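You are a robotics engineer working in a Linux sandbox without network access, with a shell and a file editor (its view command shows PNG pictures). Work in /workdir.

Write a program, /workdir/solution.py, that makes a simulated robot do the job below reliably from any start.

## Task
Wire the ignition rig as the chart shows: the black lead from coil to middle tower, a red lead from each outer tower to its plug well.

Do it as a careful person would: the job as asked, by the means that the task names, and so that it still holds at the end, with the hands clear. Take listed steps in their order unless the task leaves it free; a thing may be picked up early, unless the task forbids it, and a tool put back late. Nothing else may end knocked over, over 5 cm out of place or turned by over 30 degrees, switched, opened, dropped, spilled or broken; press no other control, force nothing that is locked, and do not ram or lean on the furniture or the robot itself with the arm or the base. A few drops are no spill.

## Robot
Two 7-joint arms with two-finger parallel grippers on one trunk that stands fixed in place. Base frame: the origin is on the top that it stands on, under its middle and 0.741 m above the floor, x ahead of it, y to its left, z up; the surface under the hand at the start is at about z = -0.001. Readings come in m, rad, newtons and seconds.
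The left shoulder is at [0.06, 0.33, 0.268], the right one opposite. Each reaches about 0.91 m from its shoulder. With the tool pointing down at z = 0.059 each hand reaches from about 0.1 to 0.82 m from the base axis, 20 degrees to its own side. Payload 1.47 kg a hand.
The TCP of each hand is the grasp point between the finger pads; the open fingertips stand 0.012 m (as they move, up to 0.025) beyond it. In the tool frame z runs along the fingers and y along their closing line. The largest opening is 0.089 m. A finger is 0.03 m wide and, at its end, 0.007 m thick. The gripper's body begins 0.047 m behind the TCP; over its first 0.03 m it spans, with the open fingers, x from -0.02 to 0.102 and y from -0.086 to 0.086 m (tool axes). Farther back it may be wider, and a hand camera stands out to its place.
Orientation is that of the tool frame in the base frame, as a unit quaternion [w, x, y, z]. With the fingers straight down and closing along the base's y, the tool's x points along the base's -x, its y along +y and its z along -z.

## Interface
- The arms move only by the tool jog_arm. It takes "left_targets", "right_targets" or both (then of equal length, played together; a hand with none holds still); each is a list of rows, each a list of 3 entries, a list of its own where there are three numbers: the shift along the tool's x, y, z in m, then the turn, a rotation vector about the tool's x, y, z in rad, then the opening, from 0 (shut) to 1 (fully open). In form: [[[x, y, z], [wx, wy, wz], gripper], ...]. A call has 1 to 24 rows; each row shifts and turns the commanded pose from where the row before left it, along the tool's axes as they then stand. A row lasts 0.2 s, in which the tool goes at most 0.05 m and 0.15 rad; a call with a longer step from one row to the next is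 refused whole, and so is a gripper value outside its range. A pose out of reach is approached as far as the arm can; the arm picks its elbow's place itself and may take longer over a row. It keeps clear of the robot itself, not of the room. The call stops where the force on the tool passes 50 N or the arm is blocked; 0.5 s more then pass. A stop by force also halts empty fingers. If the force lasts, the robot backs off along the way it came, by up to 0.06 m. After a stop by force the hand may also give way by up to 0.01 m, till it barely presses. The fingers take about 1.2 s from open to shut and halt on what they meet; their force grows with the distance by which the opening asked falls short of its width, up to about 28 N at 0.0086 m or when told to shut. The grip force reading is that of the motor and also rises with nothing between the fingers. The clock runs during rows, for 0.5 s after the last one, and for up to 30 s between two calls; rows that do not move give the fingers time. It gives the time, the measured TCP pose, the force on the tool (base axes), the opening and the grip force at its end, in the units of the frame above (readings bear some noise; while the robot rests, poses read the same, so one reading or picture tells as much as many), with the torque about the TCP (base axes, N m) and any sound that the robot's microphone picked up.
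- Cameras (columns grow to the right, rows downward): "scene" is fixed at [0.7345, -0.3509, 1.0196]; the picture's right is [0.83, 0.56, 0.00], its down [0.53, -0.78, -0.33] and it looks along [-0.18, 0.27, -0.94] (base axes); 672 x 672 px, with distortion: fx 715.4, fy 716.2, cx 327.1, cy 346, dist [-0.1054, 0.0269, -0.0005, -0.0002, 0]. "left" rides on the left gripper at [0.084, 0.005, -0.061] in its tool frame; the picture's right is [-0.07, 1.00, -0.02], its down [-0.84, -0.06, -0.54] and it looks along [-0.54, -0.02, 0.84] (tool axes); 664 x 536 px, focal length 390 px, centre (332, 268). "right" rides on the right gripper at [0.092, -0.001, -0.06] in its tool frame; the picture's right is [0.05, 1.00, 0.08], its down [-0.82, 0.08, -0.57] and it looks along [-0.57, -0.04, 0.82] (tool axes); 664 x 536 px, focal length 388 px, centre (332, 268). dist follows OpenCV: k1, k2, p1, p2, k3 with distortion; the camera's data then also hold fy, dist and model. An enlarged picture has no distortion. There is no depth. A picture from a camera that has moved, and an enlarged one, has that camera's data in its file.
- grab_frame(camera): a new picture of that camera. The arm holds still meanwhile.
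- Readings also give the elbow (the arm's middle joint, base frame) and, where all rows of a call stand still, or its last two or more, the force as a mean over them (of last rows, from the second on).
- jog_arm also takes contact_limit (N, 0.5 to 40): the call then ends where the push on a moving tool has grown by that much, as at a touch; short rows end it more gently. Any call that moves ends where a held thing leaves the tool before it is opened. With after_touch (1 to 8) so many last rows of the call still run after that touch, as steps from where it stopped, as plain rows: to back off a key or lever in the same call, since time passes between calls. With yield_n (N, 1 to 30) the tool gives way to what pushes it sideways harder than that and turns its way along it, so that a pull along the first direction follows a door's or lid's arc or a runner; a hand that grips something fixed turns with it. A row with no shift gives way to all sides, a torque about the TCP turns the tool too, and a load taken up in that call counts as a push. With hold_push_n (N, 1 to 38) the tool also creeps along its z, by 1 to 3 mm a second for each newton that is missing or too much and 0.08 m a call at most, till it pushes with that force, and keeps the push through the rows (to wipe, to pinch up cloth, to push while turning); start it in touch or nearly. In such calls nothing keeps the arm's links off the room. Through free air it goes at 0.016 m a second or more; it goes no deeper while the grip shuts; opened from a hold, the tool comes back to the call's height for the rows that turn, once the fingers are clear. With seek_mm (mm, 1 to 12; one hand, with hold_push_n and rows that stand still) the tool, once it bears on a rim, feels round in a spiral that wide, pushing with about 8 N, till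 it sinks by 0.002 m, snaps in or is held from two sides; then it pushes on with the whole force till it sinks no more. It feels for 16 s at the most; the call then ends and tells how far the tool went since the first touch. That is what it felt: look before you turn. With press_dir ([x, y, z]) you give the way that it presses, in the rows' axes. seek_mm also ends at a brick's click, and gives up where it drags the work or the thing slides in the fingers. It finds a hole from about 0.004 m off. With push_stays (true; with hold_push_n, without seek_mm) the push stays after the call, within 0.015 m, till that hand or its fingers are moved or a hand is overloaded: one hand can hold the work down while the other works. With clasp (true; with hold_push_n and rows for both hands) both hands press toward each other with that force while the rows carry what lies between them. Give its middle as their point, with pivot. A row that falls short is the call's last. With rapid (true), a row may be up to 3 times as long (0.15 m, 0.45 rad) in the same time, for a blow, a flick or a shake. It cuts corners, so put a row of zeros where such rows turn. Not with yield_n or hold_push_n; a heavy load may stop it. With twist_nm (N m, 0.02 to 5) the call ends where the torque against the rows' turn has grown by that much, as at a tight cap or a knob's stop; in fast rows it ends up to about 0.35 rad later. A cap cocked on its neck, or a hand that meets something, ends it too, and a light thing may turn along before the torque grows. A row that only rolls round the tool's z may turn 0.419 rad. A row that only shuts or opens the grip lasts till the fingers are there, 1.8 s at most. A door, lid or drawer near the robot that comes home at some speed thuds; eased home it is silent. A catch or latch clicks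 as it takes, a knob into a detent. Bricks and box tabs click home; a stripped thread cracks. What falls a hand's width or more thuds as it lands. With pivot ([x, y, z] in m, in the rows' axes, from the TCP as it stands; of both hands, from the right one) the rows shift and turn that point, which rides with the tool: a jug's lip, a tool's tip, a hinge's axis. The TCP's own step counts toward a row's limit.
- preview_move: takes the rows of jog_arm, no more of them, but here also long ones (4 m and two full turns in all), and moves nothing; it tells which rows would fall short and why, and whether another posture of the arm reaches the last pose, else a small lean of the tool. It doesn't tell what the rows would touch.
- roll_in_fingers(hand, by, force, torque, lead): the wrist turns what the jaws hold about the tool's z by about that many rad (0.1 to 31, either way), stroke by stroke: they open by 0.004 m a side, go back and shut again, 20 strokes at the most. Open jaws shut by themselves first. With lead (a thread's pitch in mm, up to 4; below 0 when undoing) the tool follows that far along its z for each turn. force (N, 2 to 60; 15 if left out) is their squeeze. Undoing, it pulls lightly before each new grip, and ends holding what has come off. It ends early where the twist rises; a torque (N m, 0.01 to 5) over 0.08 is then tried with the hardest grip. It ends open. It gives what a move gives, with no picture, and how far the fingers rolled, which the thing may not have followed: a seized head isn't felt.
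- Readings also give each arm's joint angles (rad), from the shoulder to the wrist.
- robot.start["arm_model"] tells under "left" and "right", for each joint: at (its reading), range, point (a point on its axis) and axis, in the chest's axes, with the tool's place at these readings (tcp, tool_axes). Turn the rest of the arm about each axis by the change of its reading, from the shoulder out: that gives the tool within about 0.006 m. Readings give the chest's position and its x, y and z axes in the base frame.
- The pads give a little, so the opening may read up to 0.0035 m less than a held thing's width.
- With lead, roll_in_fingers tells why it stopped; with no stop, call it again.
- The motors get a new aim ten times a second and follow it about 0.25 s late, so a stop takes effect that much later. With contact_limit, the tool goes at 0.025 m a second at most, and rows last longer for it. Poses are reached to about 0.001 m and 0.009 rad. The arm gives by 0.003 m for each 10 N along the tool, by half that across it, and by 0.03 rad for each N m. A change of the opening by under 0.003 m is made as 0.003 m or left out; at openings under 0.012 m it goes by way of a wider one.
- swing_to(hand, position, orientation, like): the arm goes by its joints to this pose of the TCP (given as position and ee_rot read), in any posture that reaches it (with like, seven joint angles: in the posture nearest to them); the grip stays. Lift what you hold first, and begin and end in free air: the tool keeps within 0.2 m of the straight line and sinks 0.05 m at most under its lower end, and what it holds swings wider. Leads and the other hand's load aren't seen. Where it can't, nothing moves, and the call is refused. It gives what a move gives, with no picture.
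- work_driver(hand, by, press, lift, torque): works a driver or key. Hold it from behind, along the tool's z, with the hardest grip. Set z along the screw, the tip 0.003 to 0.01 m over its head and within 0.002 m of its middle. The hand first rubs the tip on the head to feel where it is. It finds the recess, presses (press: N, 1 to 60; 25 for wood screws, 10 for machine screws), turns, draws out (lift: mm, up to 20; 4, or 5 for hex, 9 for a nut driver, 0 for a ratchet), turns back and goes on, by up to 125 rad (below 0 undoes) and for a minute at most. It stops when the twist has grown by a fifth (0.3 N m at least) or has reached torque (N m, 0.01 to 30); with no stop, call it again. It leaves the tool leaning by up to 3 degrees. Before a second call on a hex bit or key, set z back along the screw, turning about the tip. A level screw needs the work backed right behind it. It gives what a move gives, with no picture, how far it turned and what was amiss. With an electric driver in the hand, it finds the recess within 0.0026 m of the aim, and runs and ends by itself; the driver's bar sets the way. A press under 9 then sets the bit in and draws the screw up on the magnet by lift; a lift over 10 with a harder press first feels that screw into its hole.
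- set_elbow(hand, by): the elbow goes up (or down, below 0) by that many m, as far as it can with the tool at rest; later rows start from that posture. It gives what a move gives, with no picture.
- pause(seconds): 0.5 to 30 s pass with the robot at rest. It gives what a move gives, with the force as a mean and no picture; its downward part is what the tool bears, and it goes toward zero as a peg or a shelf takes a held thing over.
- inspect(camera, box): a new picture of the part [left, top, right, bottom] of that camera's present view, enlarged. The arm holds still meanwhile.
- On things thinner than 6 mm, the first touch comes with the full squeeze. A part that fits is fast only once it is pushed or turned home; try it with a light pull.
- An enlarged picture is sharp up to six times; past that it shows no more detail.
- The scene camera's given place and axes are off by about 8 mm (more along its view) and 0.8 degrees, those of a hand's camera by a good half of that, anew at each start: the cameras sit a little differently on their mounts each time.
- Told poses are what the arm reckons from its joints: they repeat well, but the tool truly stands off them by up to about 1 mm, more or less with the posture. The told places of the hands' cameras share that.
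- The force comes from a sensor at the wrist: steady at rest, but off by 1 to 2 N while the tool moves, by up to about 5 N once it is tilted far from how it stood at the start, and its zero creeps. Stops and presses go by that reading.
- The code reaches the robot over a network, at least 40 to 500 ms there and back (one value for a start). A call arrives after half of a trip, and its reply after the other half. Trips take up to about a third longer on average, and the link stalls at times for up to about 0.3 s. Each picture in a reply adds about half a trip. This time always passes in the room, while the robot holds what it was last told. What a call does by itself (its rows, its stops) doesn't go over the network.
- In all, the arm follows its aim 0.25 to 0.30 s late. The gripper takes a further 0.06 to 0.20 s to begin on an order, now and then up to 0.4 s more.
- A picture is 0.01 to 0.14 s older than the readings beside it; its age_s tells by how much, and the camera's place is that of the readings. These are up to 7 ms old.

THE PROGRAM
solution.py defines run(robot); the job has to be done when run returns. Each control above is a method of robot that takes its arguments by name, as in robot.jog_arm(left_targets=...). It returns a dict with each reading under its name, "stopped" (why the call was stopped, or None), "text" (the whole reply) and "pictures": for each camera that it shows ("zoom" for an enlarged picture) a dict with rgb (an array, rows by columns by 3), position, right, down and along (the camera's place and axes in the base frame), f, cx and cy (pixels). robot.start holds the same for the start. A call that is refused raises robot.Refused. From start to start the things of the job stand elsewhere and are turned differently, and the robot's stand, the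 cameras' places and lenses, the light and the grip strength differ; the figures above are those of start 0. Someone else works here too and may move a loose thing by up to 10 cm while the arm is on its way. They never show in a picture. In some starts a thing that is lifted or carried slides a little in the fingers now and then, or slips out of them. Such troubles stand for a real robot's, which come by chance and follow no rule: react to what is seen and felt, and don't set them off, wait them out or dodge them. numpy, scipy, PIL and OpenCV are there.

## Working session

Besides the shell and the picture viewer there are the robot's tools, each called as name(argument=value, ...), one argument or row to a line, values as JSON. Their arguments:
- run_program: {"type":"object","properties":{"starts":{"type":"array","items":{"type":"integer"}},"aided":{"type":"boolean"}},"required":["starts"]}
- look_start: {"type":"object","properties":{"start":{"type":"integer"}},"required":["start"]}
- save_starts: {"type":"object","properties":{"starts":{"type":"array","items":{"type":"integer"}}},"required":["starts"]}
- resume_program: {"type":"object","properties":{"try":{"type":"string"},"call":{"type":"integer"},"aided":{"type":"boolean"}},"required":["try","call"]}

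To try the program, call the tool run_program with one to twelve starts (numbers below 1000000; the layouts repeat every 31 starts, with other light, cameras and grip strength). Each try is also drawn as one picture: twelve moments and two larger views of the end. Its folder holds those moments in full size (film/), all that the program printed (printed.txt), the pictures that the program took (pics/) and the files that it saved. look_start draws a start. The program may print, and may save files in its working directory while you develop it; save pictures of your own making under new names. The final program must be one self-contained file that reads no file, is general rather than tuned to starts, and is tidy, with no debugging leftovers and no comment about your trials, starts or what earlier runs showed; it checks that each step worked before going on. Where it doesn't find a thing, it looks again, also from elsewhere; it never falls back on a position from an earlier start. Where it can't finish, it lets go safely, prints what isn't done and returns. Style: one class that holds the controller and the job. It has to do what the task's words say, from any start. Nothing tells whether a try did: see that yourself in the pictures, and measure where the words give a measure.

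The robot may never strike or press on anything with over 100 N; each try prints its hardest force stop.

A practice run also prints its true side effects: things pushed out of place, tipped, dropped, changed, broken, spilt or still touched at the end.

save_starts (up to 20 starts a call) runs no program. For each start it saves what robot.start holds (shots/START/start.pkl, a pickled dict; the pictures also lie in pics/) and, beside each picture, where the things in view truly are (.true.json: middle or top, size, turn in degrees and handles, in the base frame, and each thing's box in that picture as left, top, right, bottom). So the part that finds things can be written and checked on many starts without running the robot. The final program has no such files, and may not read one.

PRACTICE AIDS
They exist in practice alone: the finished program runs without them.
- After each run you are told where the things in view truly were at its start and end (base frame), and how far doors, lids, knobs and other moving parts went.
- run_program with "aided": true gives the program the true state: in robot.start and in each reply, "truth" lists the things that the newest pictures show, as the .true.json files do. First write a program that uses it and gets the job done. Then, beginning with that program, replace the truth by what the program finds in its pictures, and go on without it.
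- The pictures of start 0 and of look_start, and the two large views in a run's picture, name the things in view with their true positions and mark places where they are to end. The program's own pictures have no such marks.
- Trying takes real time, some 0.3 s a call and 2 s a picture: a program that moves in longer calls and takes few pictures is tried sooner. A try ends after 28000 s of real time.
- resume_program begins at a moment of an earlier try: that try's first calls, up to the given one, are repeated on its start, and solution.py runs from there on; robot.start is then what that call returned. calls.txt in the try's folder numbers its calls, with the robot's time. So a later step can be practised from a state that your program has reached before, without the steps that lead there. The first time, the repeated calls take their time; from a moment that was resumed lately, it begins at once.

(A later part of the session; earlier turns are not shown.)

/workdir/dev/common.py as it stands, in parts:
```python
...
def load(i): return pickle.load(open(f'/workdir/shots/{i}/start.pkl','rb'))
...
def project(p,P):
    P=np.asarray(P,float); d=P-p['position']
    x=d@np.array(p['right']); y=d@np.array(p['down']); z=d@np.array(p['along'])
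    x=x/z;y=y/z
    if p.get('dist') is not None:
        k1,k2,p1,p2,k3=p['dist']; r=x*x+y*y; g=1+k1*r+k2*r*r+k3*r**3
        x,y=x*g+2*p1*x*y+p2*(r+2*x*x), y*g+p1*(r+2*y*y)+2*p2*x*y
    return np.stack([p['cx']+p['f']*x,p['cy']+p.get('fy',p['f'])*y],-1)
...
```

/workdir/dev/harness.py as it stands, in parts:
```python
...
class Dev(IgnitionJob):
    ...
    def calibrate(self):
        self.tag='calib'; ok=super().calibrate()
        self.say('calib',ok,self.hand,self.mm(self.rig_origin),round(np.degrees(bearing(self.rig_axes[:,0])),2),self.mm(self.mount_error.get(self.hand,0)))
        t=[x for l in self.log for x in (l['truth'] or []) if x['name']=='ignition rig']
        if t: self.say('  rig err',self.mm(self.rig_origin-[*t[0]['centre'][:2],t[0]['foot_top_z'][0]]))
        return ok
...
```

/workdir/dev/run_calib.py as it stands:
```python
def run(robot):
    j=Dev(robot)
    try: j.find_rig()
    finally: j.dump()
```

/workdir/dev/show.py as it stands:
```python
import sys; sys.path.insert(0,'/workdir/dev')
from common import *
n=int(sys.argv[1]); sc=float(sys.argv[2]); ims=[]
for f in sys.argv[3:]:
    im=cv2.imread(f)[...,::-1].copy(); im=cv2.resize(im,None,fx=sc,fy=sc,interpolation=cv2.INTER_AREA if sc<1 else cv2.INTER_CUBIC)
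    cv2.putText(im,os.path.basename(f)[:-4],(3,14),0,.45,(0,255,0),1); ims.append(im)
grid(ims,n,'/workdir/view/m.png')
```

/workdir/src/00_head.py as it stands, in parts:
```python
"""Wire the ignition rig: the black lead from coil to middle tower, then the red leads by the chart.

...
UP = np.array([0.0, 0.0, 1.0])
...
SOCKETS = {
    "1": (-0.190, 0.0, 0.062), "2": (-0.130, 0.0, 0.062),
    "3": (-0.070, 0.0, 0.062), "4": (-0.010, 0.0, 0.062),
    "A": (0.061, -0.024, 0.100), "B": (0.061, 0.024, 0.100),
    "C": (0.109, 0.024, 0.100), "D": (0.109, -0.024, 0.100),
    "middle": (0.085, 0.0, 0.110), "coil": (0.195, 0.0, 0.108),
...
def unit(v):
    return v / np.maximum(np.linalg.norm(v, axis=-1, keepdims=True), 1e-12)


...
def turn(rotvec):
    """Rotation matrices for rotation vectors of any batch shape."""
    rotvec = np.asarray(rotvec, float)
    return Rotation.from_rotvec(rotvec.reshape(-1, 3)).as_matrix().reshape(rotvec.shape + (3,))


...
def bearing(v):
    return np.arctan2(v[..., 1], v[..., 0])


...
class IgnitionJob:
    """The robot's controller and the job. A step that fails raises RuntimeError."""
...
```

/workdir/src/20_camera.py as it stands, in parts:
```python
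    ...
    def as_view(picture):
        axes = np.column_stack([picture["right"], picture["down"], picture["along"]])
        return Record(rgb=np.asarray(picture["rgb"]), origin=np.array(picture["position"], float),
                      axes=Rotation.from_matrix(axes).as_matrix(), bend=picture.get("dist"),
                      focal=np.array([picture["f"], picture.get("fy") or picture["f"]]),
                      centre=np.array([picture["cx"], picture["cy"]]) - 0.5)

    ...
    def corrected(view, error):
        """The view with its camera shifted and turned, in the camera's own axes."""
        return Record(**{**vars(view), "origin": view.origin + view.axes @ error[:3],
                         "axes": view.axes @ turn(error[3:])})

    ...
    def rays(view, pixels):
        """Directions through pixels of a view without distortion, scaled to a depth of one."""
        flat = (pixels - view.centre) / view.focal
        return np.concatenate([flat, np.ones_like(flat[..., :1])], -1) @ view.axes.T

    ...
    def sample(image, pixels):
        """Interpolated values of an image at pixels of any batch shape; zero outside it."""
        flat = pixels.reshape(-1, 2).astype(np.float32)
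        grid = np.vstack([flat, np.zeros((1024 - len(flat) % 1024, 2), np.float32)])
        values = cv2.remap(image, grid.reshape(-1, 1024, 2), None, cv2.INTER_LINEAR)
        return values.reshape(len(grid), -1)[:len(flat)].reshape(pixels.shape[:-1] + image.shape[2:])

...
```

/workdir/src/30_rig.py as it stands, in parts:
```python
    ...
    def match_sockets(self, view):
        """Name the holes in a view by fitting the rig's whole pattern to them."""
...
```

View /workdir/view/m1.png

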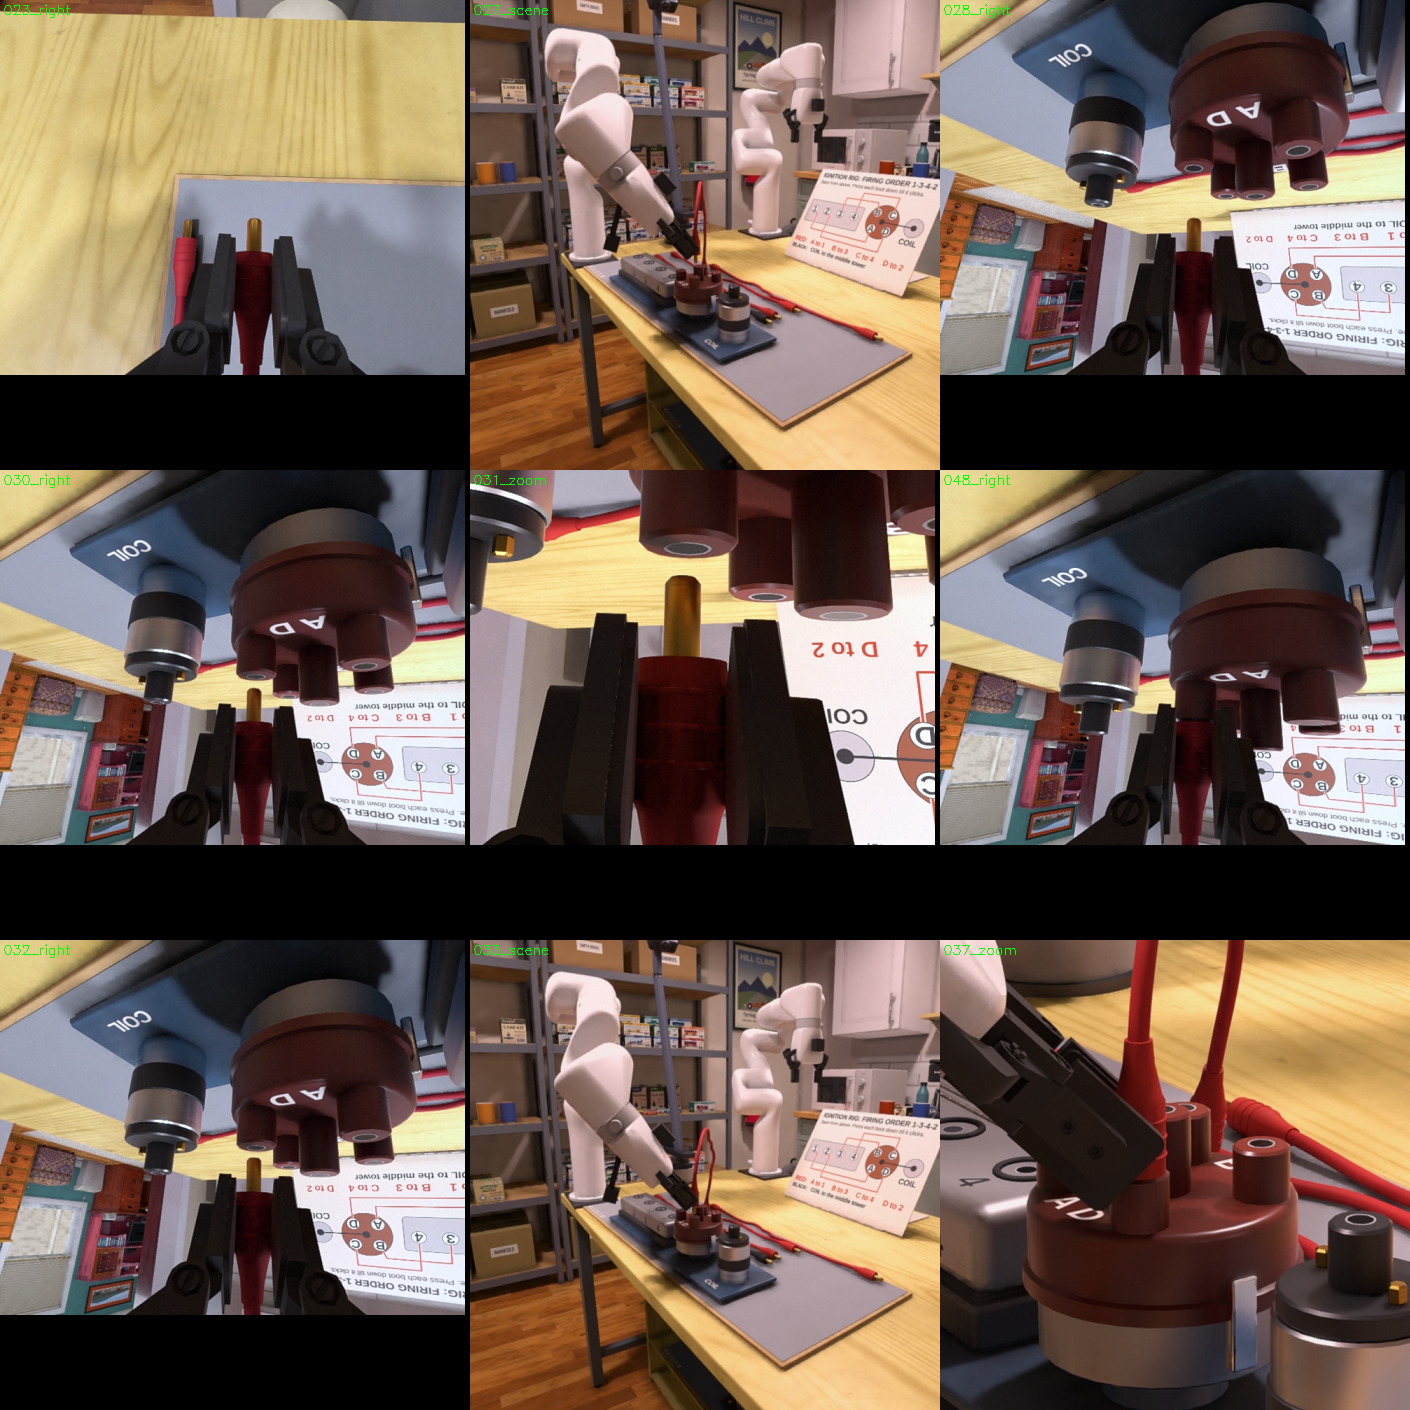

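View /workdir/view/m2.png

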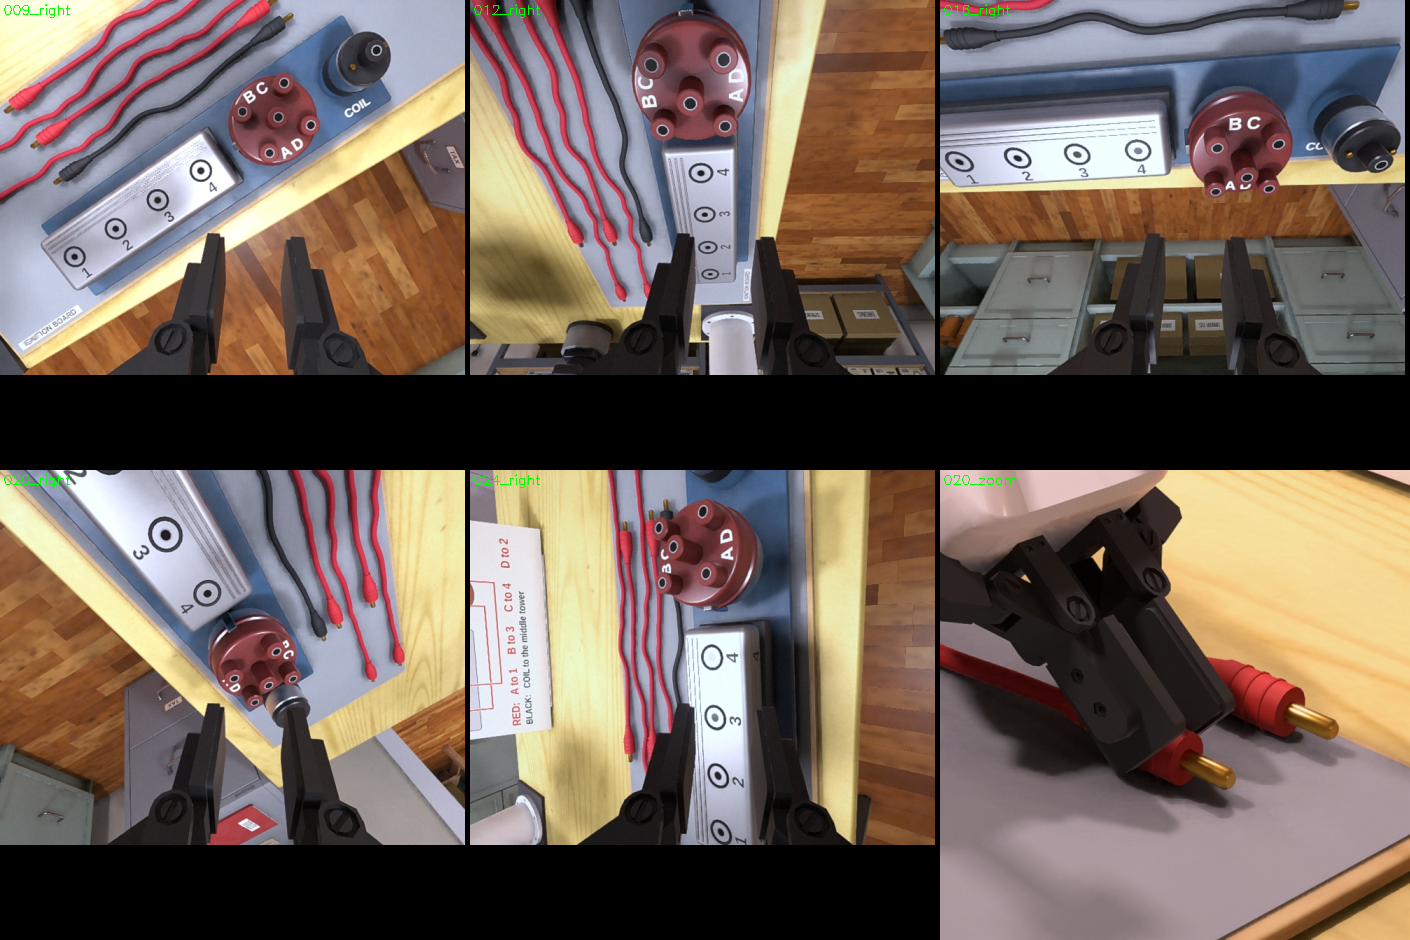

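```bash
cd /workdir && cat > dev/off.py <<'EOF'
"""offline access to the program's methods on logged runs"""
import sys, glob, pickle, os, types, numpy as np, cv2
sys.path.insert(0,'/workdir/dev')
import common
src=''.join(open(f).read() for f in sorted(glob.glob('/workdir/src/*.py')))
S=types.ModuleType('S'); exec(compile(src,'/workdir/view/all.py','exec'),S.__dict__); open('/workdir/view/all.py','w').write(src)
globals().update({k:v for k,v in S.__dict__.items() if not k.startswith('__')})
np.set_printoptions(precision=3,suppress=True,linewidth=170)
class FakeRobot:
    class Refused(Exception): pass
    def __init__(s,start): s.start=start
def job_for(run,entry=None):
    n=int(run.rstrip('/').split('start')[-1])
    p=f'/workdir/runs/{run}/start.pkl'
    st=pickle.load(open(p,'rb')) if os.path.exists(p) else common.load(n%31)
    j=S.IgnitionJob(FakeRobot(st))
    if entry is not None:
        vars(j).update(pickle.loads(entry['state']))
        j.now[j.hand+'_joint angles']=entry['q']; j.now[j.hand+'_position']=entry['pose'][0]
        j.now[j.hand+'_ee_rot']=np.roll(S.Rotation.from_matrix(entry['pose'][1]).as_quat(),1); j.now[j.hand+'_grip_width']=entry['width']
    return j
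def log_of(run):
    L=pickle.load(open(f'/workdir/runs/{run}/log.pkl','rb'))
    files=sorted((f for f in glob.glob(f'/workdir/runs/{run}/pics/*.png') if not os.path.basename(f).startswith('000_')),key=lambda f:int(os.path.basename(f).split('_')[0]))
    P=[l for l in L if 'pic' in l]
    for l in P:
        if 'file' in l: l['file']=f'/workdir/runs/{run}/'+l['file']
    if P and 'file' not in P[0]:
        files=files[len(files)-len(P):]
        for l,f in zip(P,files): l['file']=f
    return L
def view_of(j,l,correct=True):
    v=j.as_view({**l['pic'],'rgb':cv2.imread(l['file'])[...,::-1].copy()})
    return j.corrected(v,j.mount_error.get(j.hand,np.zeros(6))) if correct and l['cam']!='scene' else v
EOF
cat > dev/ba1.py <<'EOF'
from off import *
runs=['010_start1','010_start2','010_start12','010_start15']
obs=[];x0=[];tz=[]
names=list(SOCKETS)
for i,r in enumerate(runs):
    L=log_of(r); j=job_for(r,L[-1])
    for l in L:
        v=view_of(j,l,False)
        obs+=[(i,v,names.index(n),p) for n,p in j.match_sockets(v).items()]
    x0+=[*j.rig_origin,bearing(j.rig_axes[:,0]),0,0,0,0,0,0]
    t=[x for l in L for x in (l['truth'] or []) if x['name']=='ignition rig'][0]; tz.append([*t['centre'][:2],t['foot_top_z'][0]])
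G=np.array([*SOCKETS.values()])
def res(x):
    g=G+x[40:].reshape(-1,3); out=[x[40:]*30]
    for i in range(4): out+=[x[i*10+4:i*10+10]*np.repeat([100,60],3),(x[i*10:i*10+3]-tz[i])*600]
    for i,v,k,p in obs:
        y=x[i*10:i*10+10]; out.append(j.project(j.corrected(v,y[4:]),y[:3]+turn(y[3]*UP)@g[k])[0]-p)
    return np.concatenate(out)
f=least_squares(res,np.r_[x0,np.zeros(30)],loss='soft_l1',f_scale=.5,x_scale=.01)
print(dict(zip(names,((G+f.x[40:].reshape(-1,3))*1000).round(1).tolist())))
print(np.median(abs(f.fun[66:])),(f.x[:40].reshape(4,10)[:,:3]-tz)*1000); print(f.x[:40].reshape(4,10)[:,4:]*1000)
EOF
cd dev && python ba1.py
```

```text
{'1': [-189.8, 0.4, 63.9], '2': [-129.7, 0.3, 64.0], '3': [-69.8, 0.3, 64.0], '4': [-9.8, 0.3, 64.0], 'A': [61.1, -23.7, 102.2], 'B': [61.1, 24.3, 102.3], 'C': [109.2, 24.2, 102.2], 'D': [109.2, -23.7, 102.2], 'middle': [85.1, 0.2, 112.3], 'coil': [195.3, 0.2, 106.2]}
0.13398280435015408 [[-0.436  0.243  0.024]
 [-0.338  0.23  -0.27 ]
 [-0.194  0.047  0.275]
 [ 0.253 -0.054  0.014]]
[[  2.941  -1.534  -3.96    0.943   3.75   -6.762]
 [  1.489   1.437  -3.094 -10.014  -7.087  -3.319]
 [  0.026  -1.049  -0.85   -5.754  15.107  -1.715]
 [  0.605   1.828   2.136  -8.834  -6.745   3.444]]
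```

```bash
cd /workdir && sed -n 1,200p runs/008_start1/solution.py | tail -45; cat runs/008_start1/printed.txt | cut -c1-420 | head -40
```

```text
def swing(s,h,p,R,like=None):
    if not hasattr(s,'kin'): s.kin={k:Kin(s.r.start,k) for k in('left','right')}
    if like is None: like=s.kin[h].best(np.array(p),R,np.array(s.now[h+'_joint angles']))
    q=Rot.from_matrix(R).as_quat()
    o=s.take(s.r.swing_to(hand=h,position=[float(x) for x in p],orientation=[float(q[3]),*map(float,q[:3])],like=[float(x) for x in like]))
    print('swing',np.round(p,3),np.round(like,2),'->',o[h+'_joint angles'],np.round((s.pose(h)[0]-p)*1000,1),o['stopped'],o['t'],'real',round(time.time()-s.t0))
    return o
B.swing=swing
def zoomat(s,c,P,size):
    p=s.r.start['pictures']['scene'] if c=='scene' else s.frame(c)
    H,W=p['rgb'].shape[:2]; q=project(p,P); r=size/2*p['f']/np.linalg.norm(P-p['position'])
    r=min(r,H/2-1); q=np.clip(q,r,np.array([W,H])-r)
    return s.zoom(c,[q[0]-r,q[1]-r,q[0]+r,q[1]+r])
B.zoomat=zoomat
def plugpose(hd,th):
    z=hd*np.cos(th)-UP*np.sin(th); x=-hd*np.sin(th)-UP*np.cos(th)
    return np.column_stack([x,np.cross(z,x),z])
def nearboot(s,P):
    return min(s.things('boot'),key=lambda x:np.linalg.norm(np.array(x['centre'])-P))
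B.nearboot=nearboot
y=np.radians(4.58); u=np.array([np.cos(y),np.sin(y),0]); n=np.cross(UP,u)
c=np.array([.539,-.2606,.001])
W=lambda a,b_,z: c+u*a+n*b_+UP*z
def run(robot):
    b=B(robot); h='right'; th=np.radians(50)
    robot.start['pictures']['scene']=b.frame('scene')
    hd=unit(n*2+u)
    p,R=b.pose(h)
    tip=W(.109,-.024,.108)
    dR=Rot.from_rotvec(R[:,1]*np.radians(4)).as_matrix()
    p=tip+dR@(p-tip)+hd*.0025-UP*.004; R=dR@R
    b.move(h,p,R,step=.005); print(b.nearboot(p))
    o=b.jog(h,[[[0,0,0],[0,0,0],0]]*24,hold_push_n=36,seek_mm=5,press_dir=(R.T@-UP).tolist())
    print(o['text'],time.time()-b.t0); print(b.pose(h)[0]-p)
    b.zoomat('scene',W(.109,-.024,.11),.15);print(b.nearboot(b.pose(h)[0]))
    p,R=b.pose(h)
    b.move(h,p,R)
    b.move(h,p+UP*.006,R,step=.001,contact_limit=4); print(b.nearboot(b.pose(h)[0]))
    b.setgrip(h,.3)
    b.move(h,p-hd*.03+UP*.01,R,step=.01)
    b.move(h,p-hd*.1+UP*.05,R)
    b.zoomat('scene',W(.0,.05,.11),.5)
    print(b.things('red'))
    b.move(h,W(.15,-.2,.2),plugpose(n,0)); b.setgrip(h,.3);b.zoomat('scene',W(.15,-.32,.2),.4)
    b.move(h,W(.15,-.2,.2),plugpose(n,0)@Rot.from_rotvec([0,0,-1.57]).as_matrix()); b.zoomat('scene',W(.15,-.32,.2),.4)
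move right [ 0.6442 -0.2903  0.1443] err [-0.   0.9 -0.1] [-0.008 -0.003 -0.005] F [-2.8, 1.8, 0.0] q [0.108, 0.4, -0.244, 1.878, 0.925, 0.922, 1.246] None t 40.9 real 5
{'name': 'red lead boot', 'centre': [0.652, -0.272, 0.133], 'size': [0.017, 0.017, 0.056], 'yaw': -99.0, 'tilt': 6, 'foot_top_z': [0.104, 0.161]}
t: 47.7
left_position: [0.3004, 0.3001, 0.3506]
left_ee_rot: [0.001, 0.0, 1.0, 0.0]
left_contact_force: [0.0, 0.0, -0.1]
left_mean force: [-0.15, -0.03, -0.2]
left_moment: [0.0, 0.01, 0.0]
left_grip_width: 0.0888
left_grasp_force: 0.0
left_joint angles: [0.386, -0.815, -0.155, 2.34, -0.113, 1.609, -2.866]
left_elbow: [-0.102, 0.404, 0.5072]
right_position: [0.6418, -0.2954, 0.1229]
right_ee_rot: [0.312, -0.522, 0.763, 0.221]
right_contact_force: [-3.3, 2.0, 1.6]
right_mean force: [-5.14, 0.82, 12.51]
right_moment: [-0.25, -0.35, -0.4]
right_grip_width: 0.0163
right_grasp_force: 28.3
right_joint angles: [-0.01, 0.466, -0.188, 1.88, 1.103, 1.004, 1.038]
right_elbow: [0.2369, -0.342, 0.5069]
right joints allow a turn about the tool's z of: [1.92, -4.189]
the right tool went since the first touch: [-0.0028, -0.0057, -0.0196]
chest position: [0.0001, -0.0, 0.268]
chest axes: [[1.0, 0.0, 0.0], [0.0, 1.0, 0.0], [0.0, 0.0, 1.0]]
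heard: snap
stopped in row 24 (right hand): it sank and bears again, or is held from two sides; the commanded pose is now the measured one 27.7876193523407
[-0.00244148 -0.00512502 -0.02144447]
{'name': 'red lead boot', 'centre': [0.649, -0.276, 0.115], 'size': [0.017, 0.017, 0.056], 'yaw': -97.0, 'tilt': 0, 'foot_top_z': [0.087, 0.143]}
move right [ 0.6418 -0.2954  0.1229] err [0. 0. 0.] [0.001 0.    0.003] F [-3.3, 2.1, 1.3] q [-0.01, 0.466, -0.188, 1.878, 1.101, 1.004, 1.038] None t 48.9 real 33
move right [ 0.6418 -0.2954  0.1289] err [ 0.  0. -6.] [-0.    -0.003  0.   ] F [-3.7, 2.0, 0.7] q [-0.009, 0.464, -0.188, 1.878, 1.1, 1.002, 1.04] stopped in row 4 (right hand): the force on the tool changed by as much as was asked; the commanded pose now lies on the row's line, as far along as the tool got t 50.4 real 37
{'name': 'red lead boot', 'centre': [0.649, -0.276, 0.115], 'size': [0.017, 0.017, 0.056], 'yaw': -97.0, 'tilt': 1, 'foot_top_z': [0.087, 0.143]}
grip 0.3 0.026 0.1 [-3.5, 2.1, 1.0] None
move right [ 0.6306 -0.3232  0.1329] err [-0.3 -0.8  0.2] [ 0.001 -0.002  0.003] F [-3.4, 2.2, 0.9] q [-0.047, 0.433, -0.215, 1.895, 1.068, 1.052, 1.025] None t 53.2 real 40
move right [ 0.6044 -0.3881  0.1729] err [ 0.1  0.9 -0.6] [-0.002 -0.002 -0.004] F [-3.4, 2.1, 1.0] q [-0.134, 0.356, -0.281, 1.89, 0.976, 1.192, 1.026] None t 54.3 real 42
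[{'name': 'red plug lead', 'centre': [0.444, -0.145, 0.005], 'corners': [[0.653, -0.128, 0.009], [0.235, -0.162, 0.009], [0.235, -0.162, 0.009], [0.653, -0.128, 0.009]], 'top_z': 0.009}, {'name': 'red lead boot', 'centre': [0.205, -0.165, 0.009], 'size': [0.017, 0.017, 0.056], 'yaw': -95.0, 'tilt': 90, 'foot_top_z': [0.001, 0.018]}, {'name': 'red lead boot', 'centre': [0.683, -0.126, 0.009], 'size': [0.017, 0.017, 0.
move right [ 0.7045 -0.448   0.201 ] err [-21.9  11.8  -5.9] [-0.093 -0.16  -0.043] F [-5.1, 3.3, 3.8] q [-0.56, 1.374, 0.003, 0.454, 1.239, 2.046, 1.225] None t 56.8 real 45
grip 0.3 0.026 0.0 [-5.0, 3.5, 3.3] None
move right [ 0.7045 -0.448   0.201 ] err [-20.6  11.3  -5.9] [ 0.046 -0.17  -1.339] F [-5.6, 2.9, 3.2] q [-0.59, 1.445, 0.162, 0.356, 1.138, 2.033, 1.012] None t 59.5 real 48
```

```bash
cd /workdir && python dev/show.py 3 0.7 runs/005_start1/pics/{018_right,019_zoom,028_zoom,042_zoom}.png runs/004_start1/pics/009_zoom.png runs/008_start1/pics/044_zoom.png
```

```text
(no output)
```

View /workdir/view/m.png

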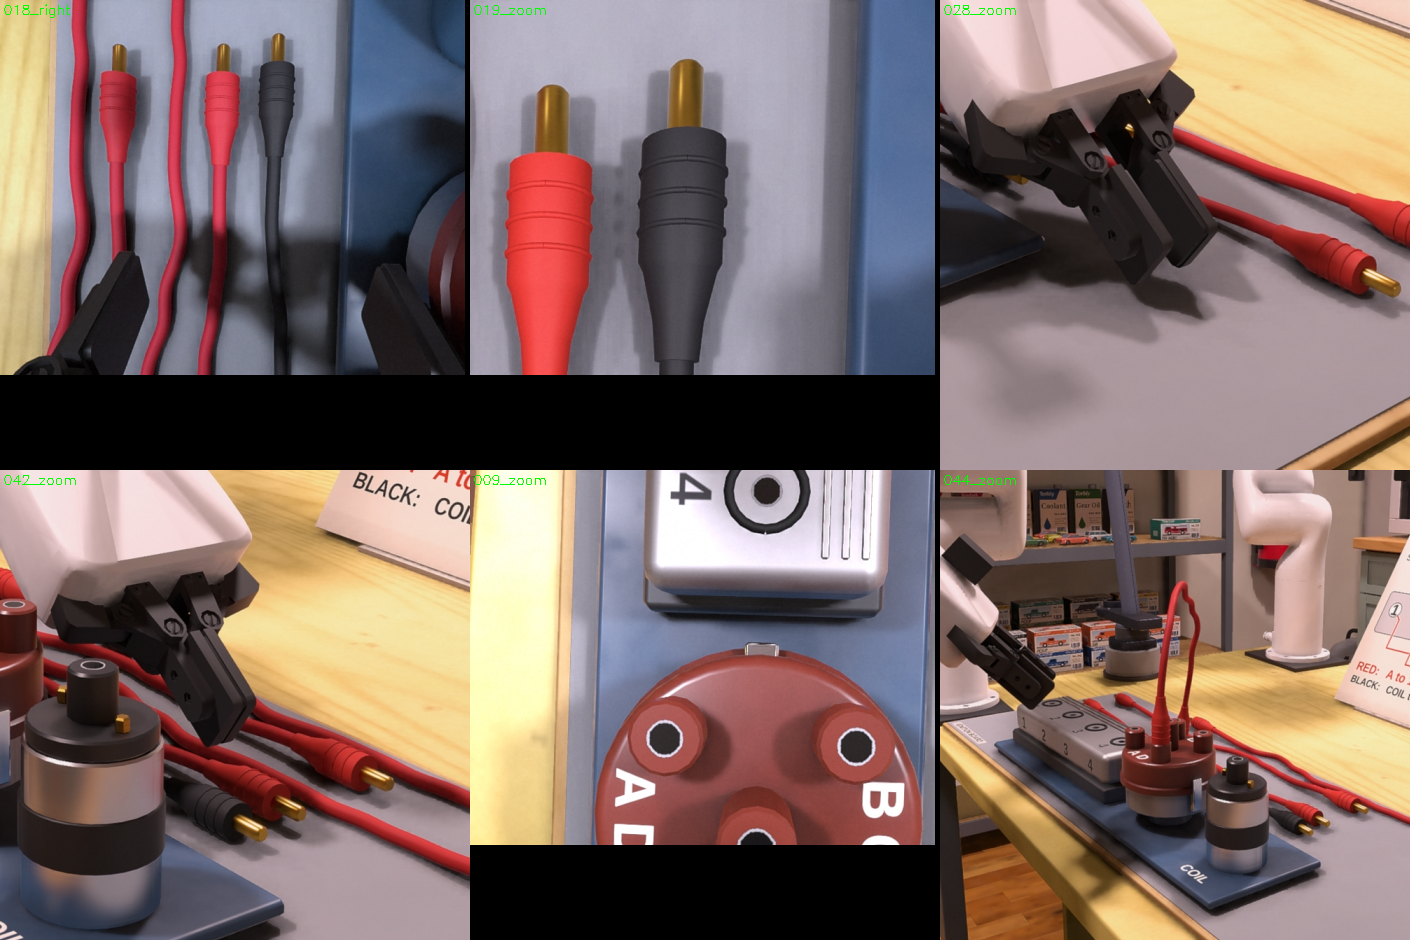

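```bash
cd /workdir/dev && cat > prof.py <<'EOF'
from off import *
j=job_for('010_start1'); j.hand='right'
p=common.pic('/workdir/runs/005_start1/pics/019_zoom.png')
v=j.corrected(j.as_view(p),np.array([2.94,-1.53,-3.96,.94,3.75,-6.76])/1000)
def on(px,z=.0095):
    d=j.rays(v,np.array(px,float)); return v.origin+d*(z-v.origin[2])/d[2]
a=on([310,100]); b=on([296,510]); ax=unit(a-b); n=np.cross(UP,ax)
print(v.origin,a,b,(v.origin-a)@ax,(v.origin-a)@n)
s,t=np.meshgrid(np.arange(-.062,.008,.00005),np.arange(-.012,.012,.00005))
im=j.sample(v.rgb,j.project(v,a+s[...,None]*ax+t[...,None]*n)[0]).copy()
for k in range(-62,8,2):
    x=int((k+62)*20); cv2.line(im,(x,0),(x,30 if k%10 else 480),(0,255,0),1)
    if k%10==0: cv2.putText(im,str(k),(x+2,50),0,.5,(0,255,0))
for k in(-8,-4.5,-3,3,4.5,8): cv2.line(im,(0,int(240+k*20)),(1400,int(240+k*20)),(0,255,255),1)
cv2.imwrite('/workdir/view/m.png',im[...,::-1])
EOF
python prof.py
```

```text
[ 0.642 -0.146  0.152] [ 0.717 -0.151  0.01 ] [ 0.659 -0.155  0.01 ] -0.07403818576128196 0.010195038701151744
```

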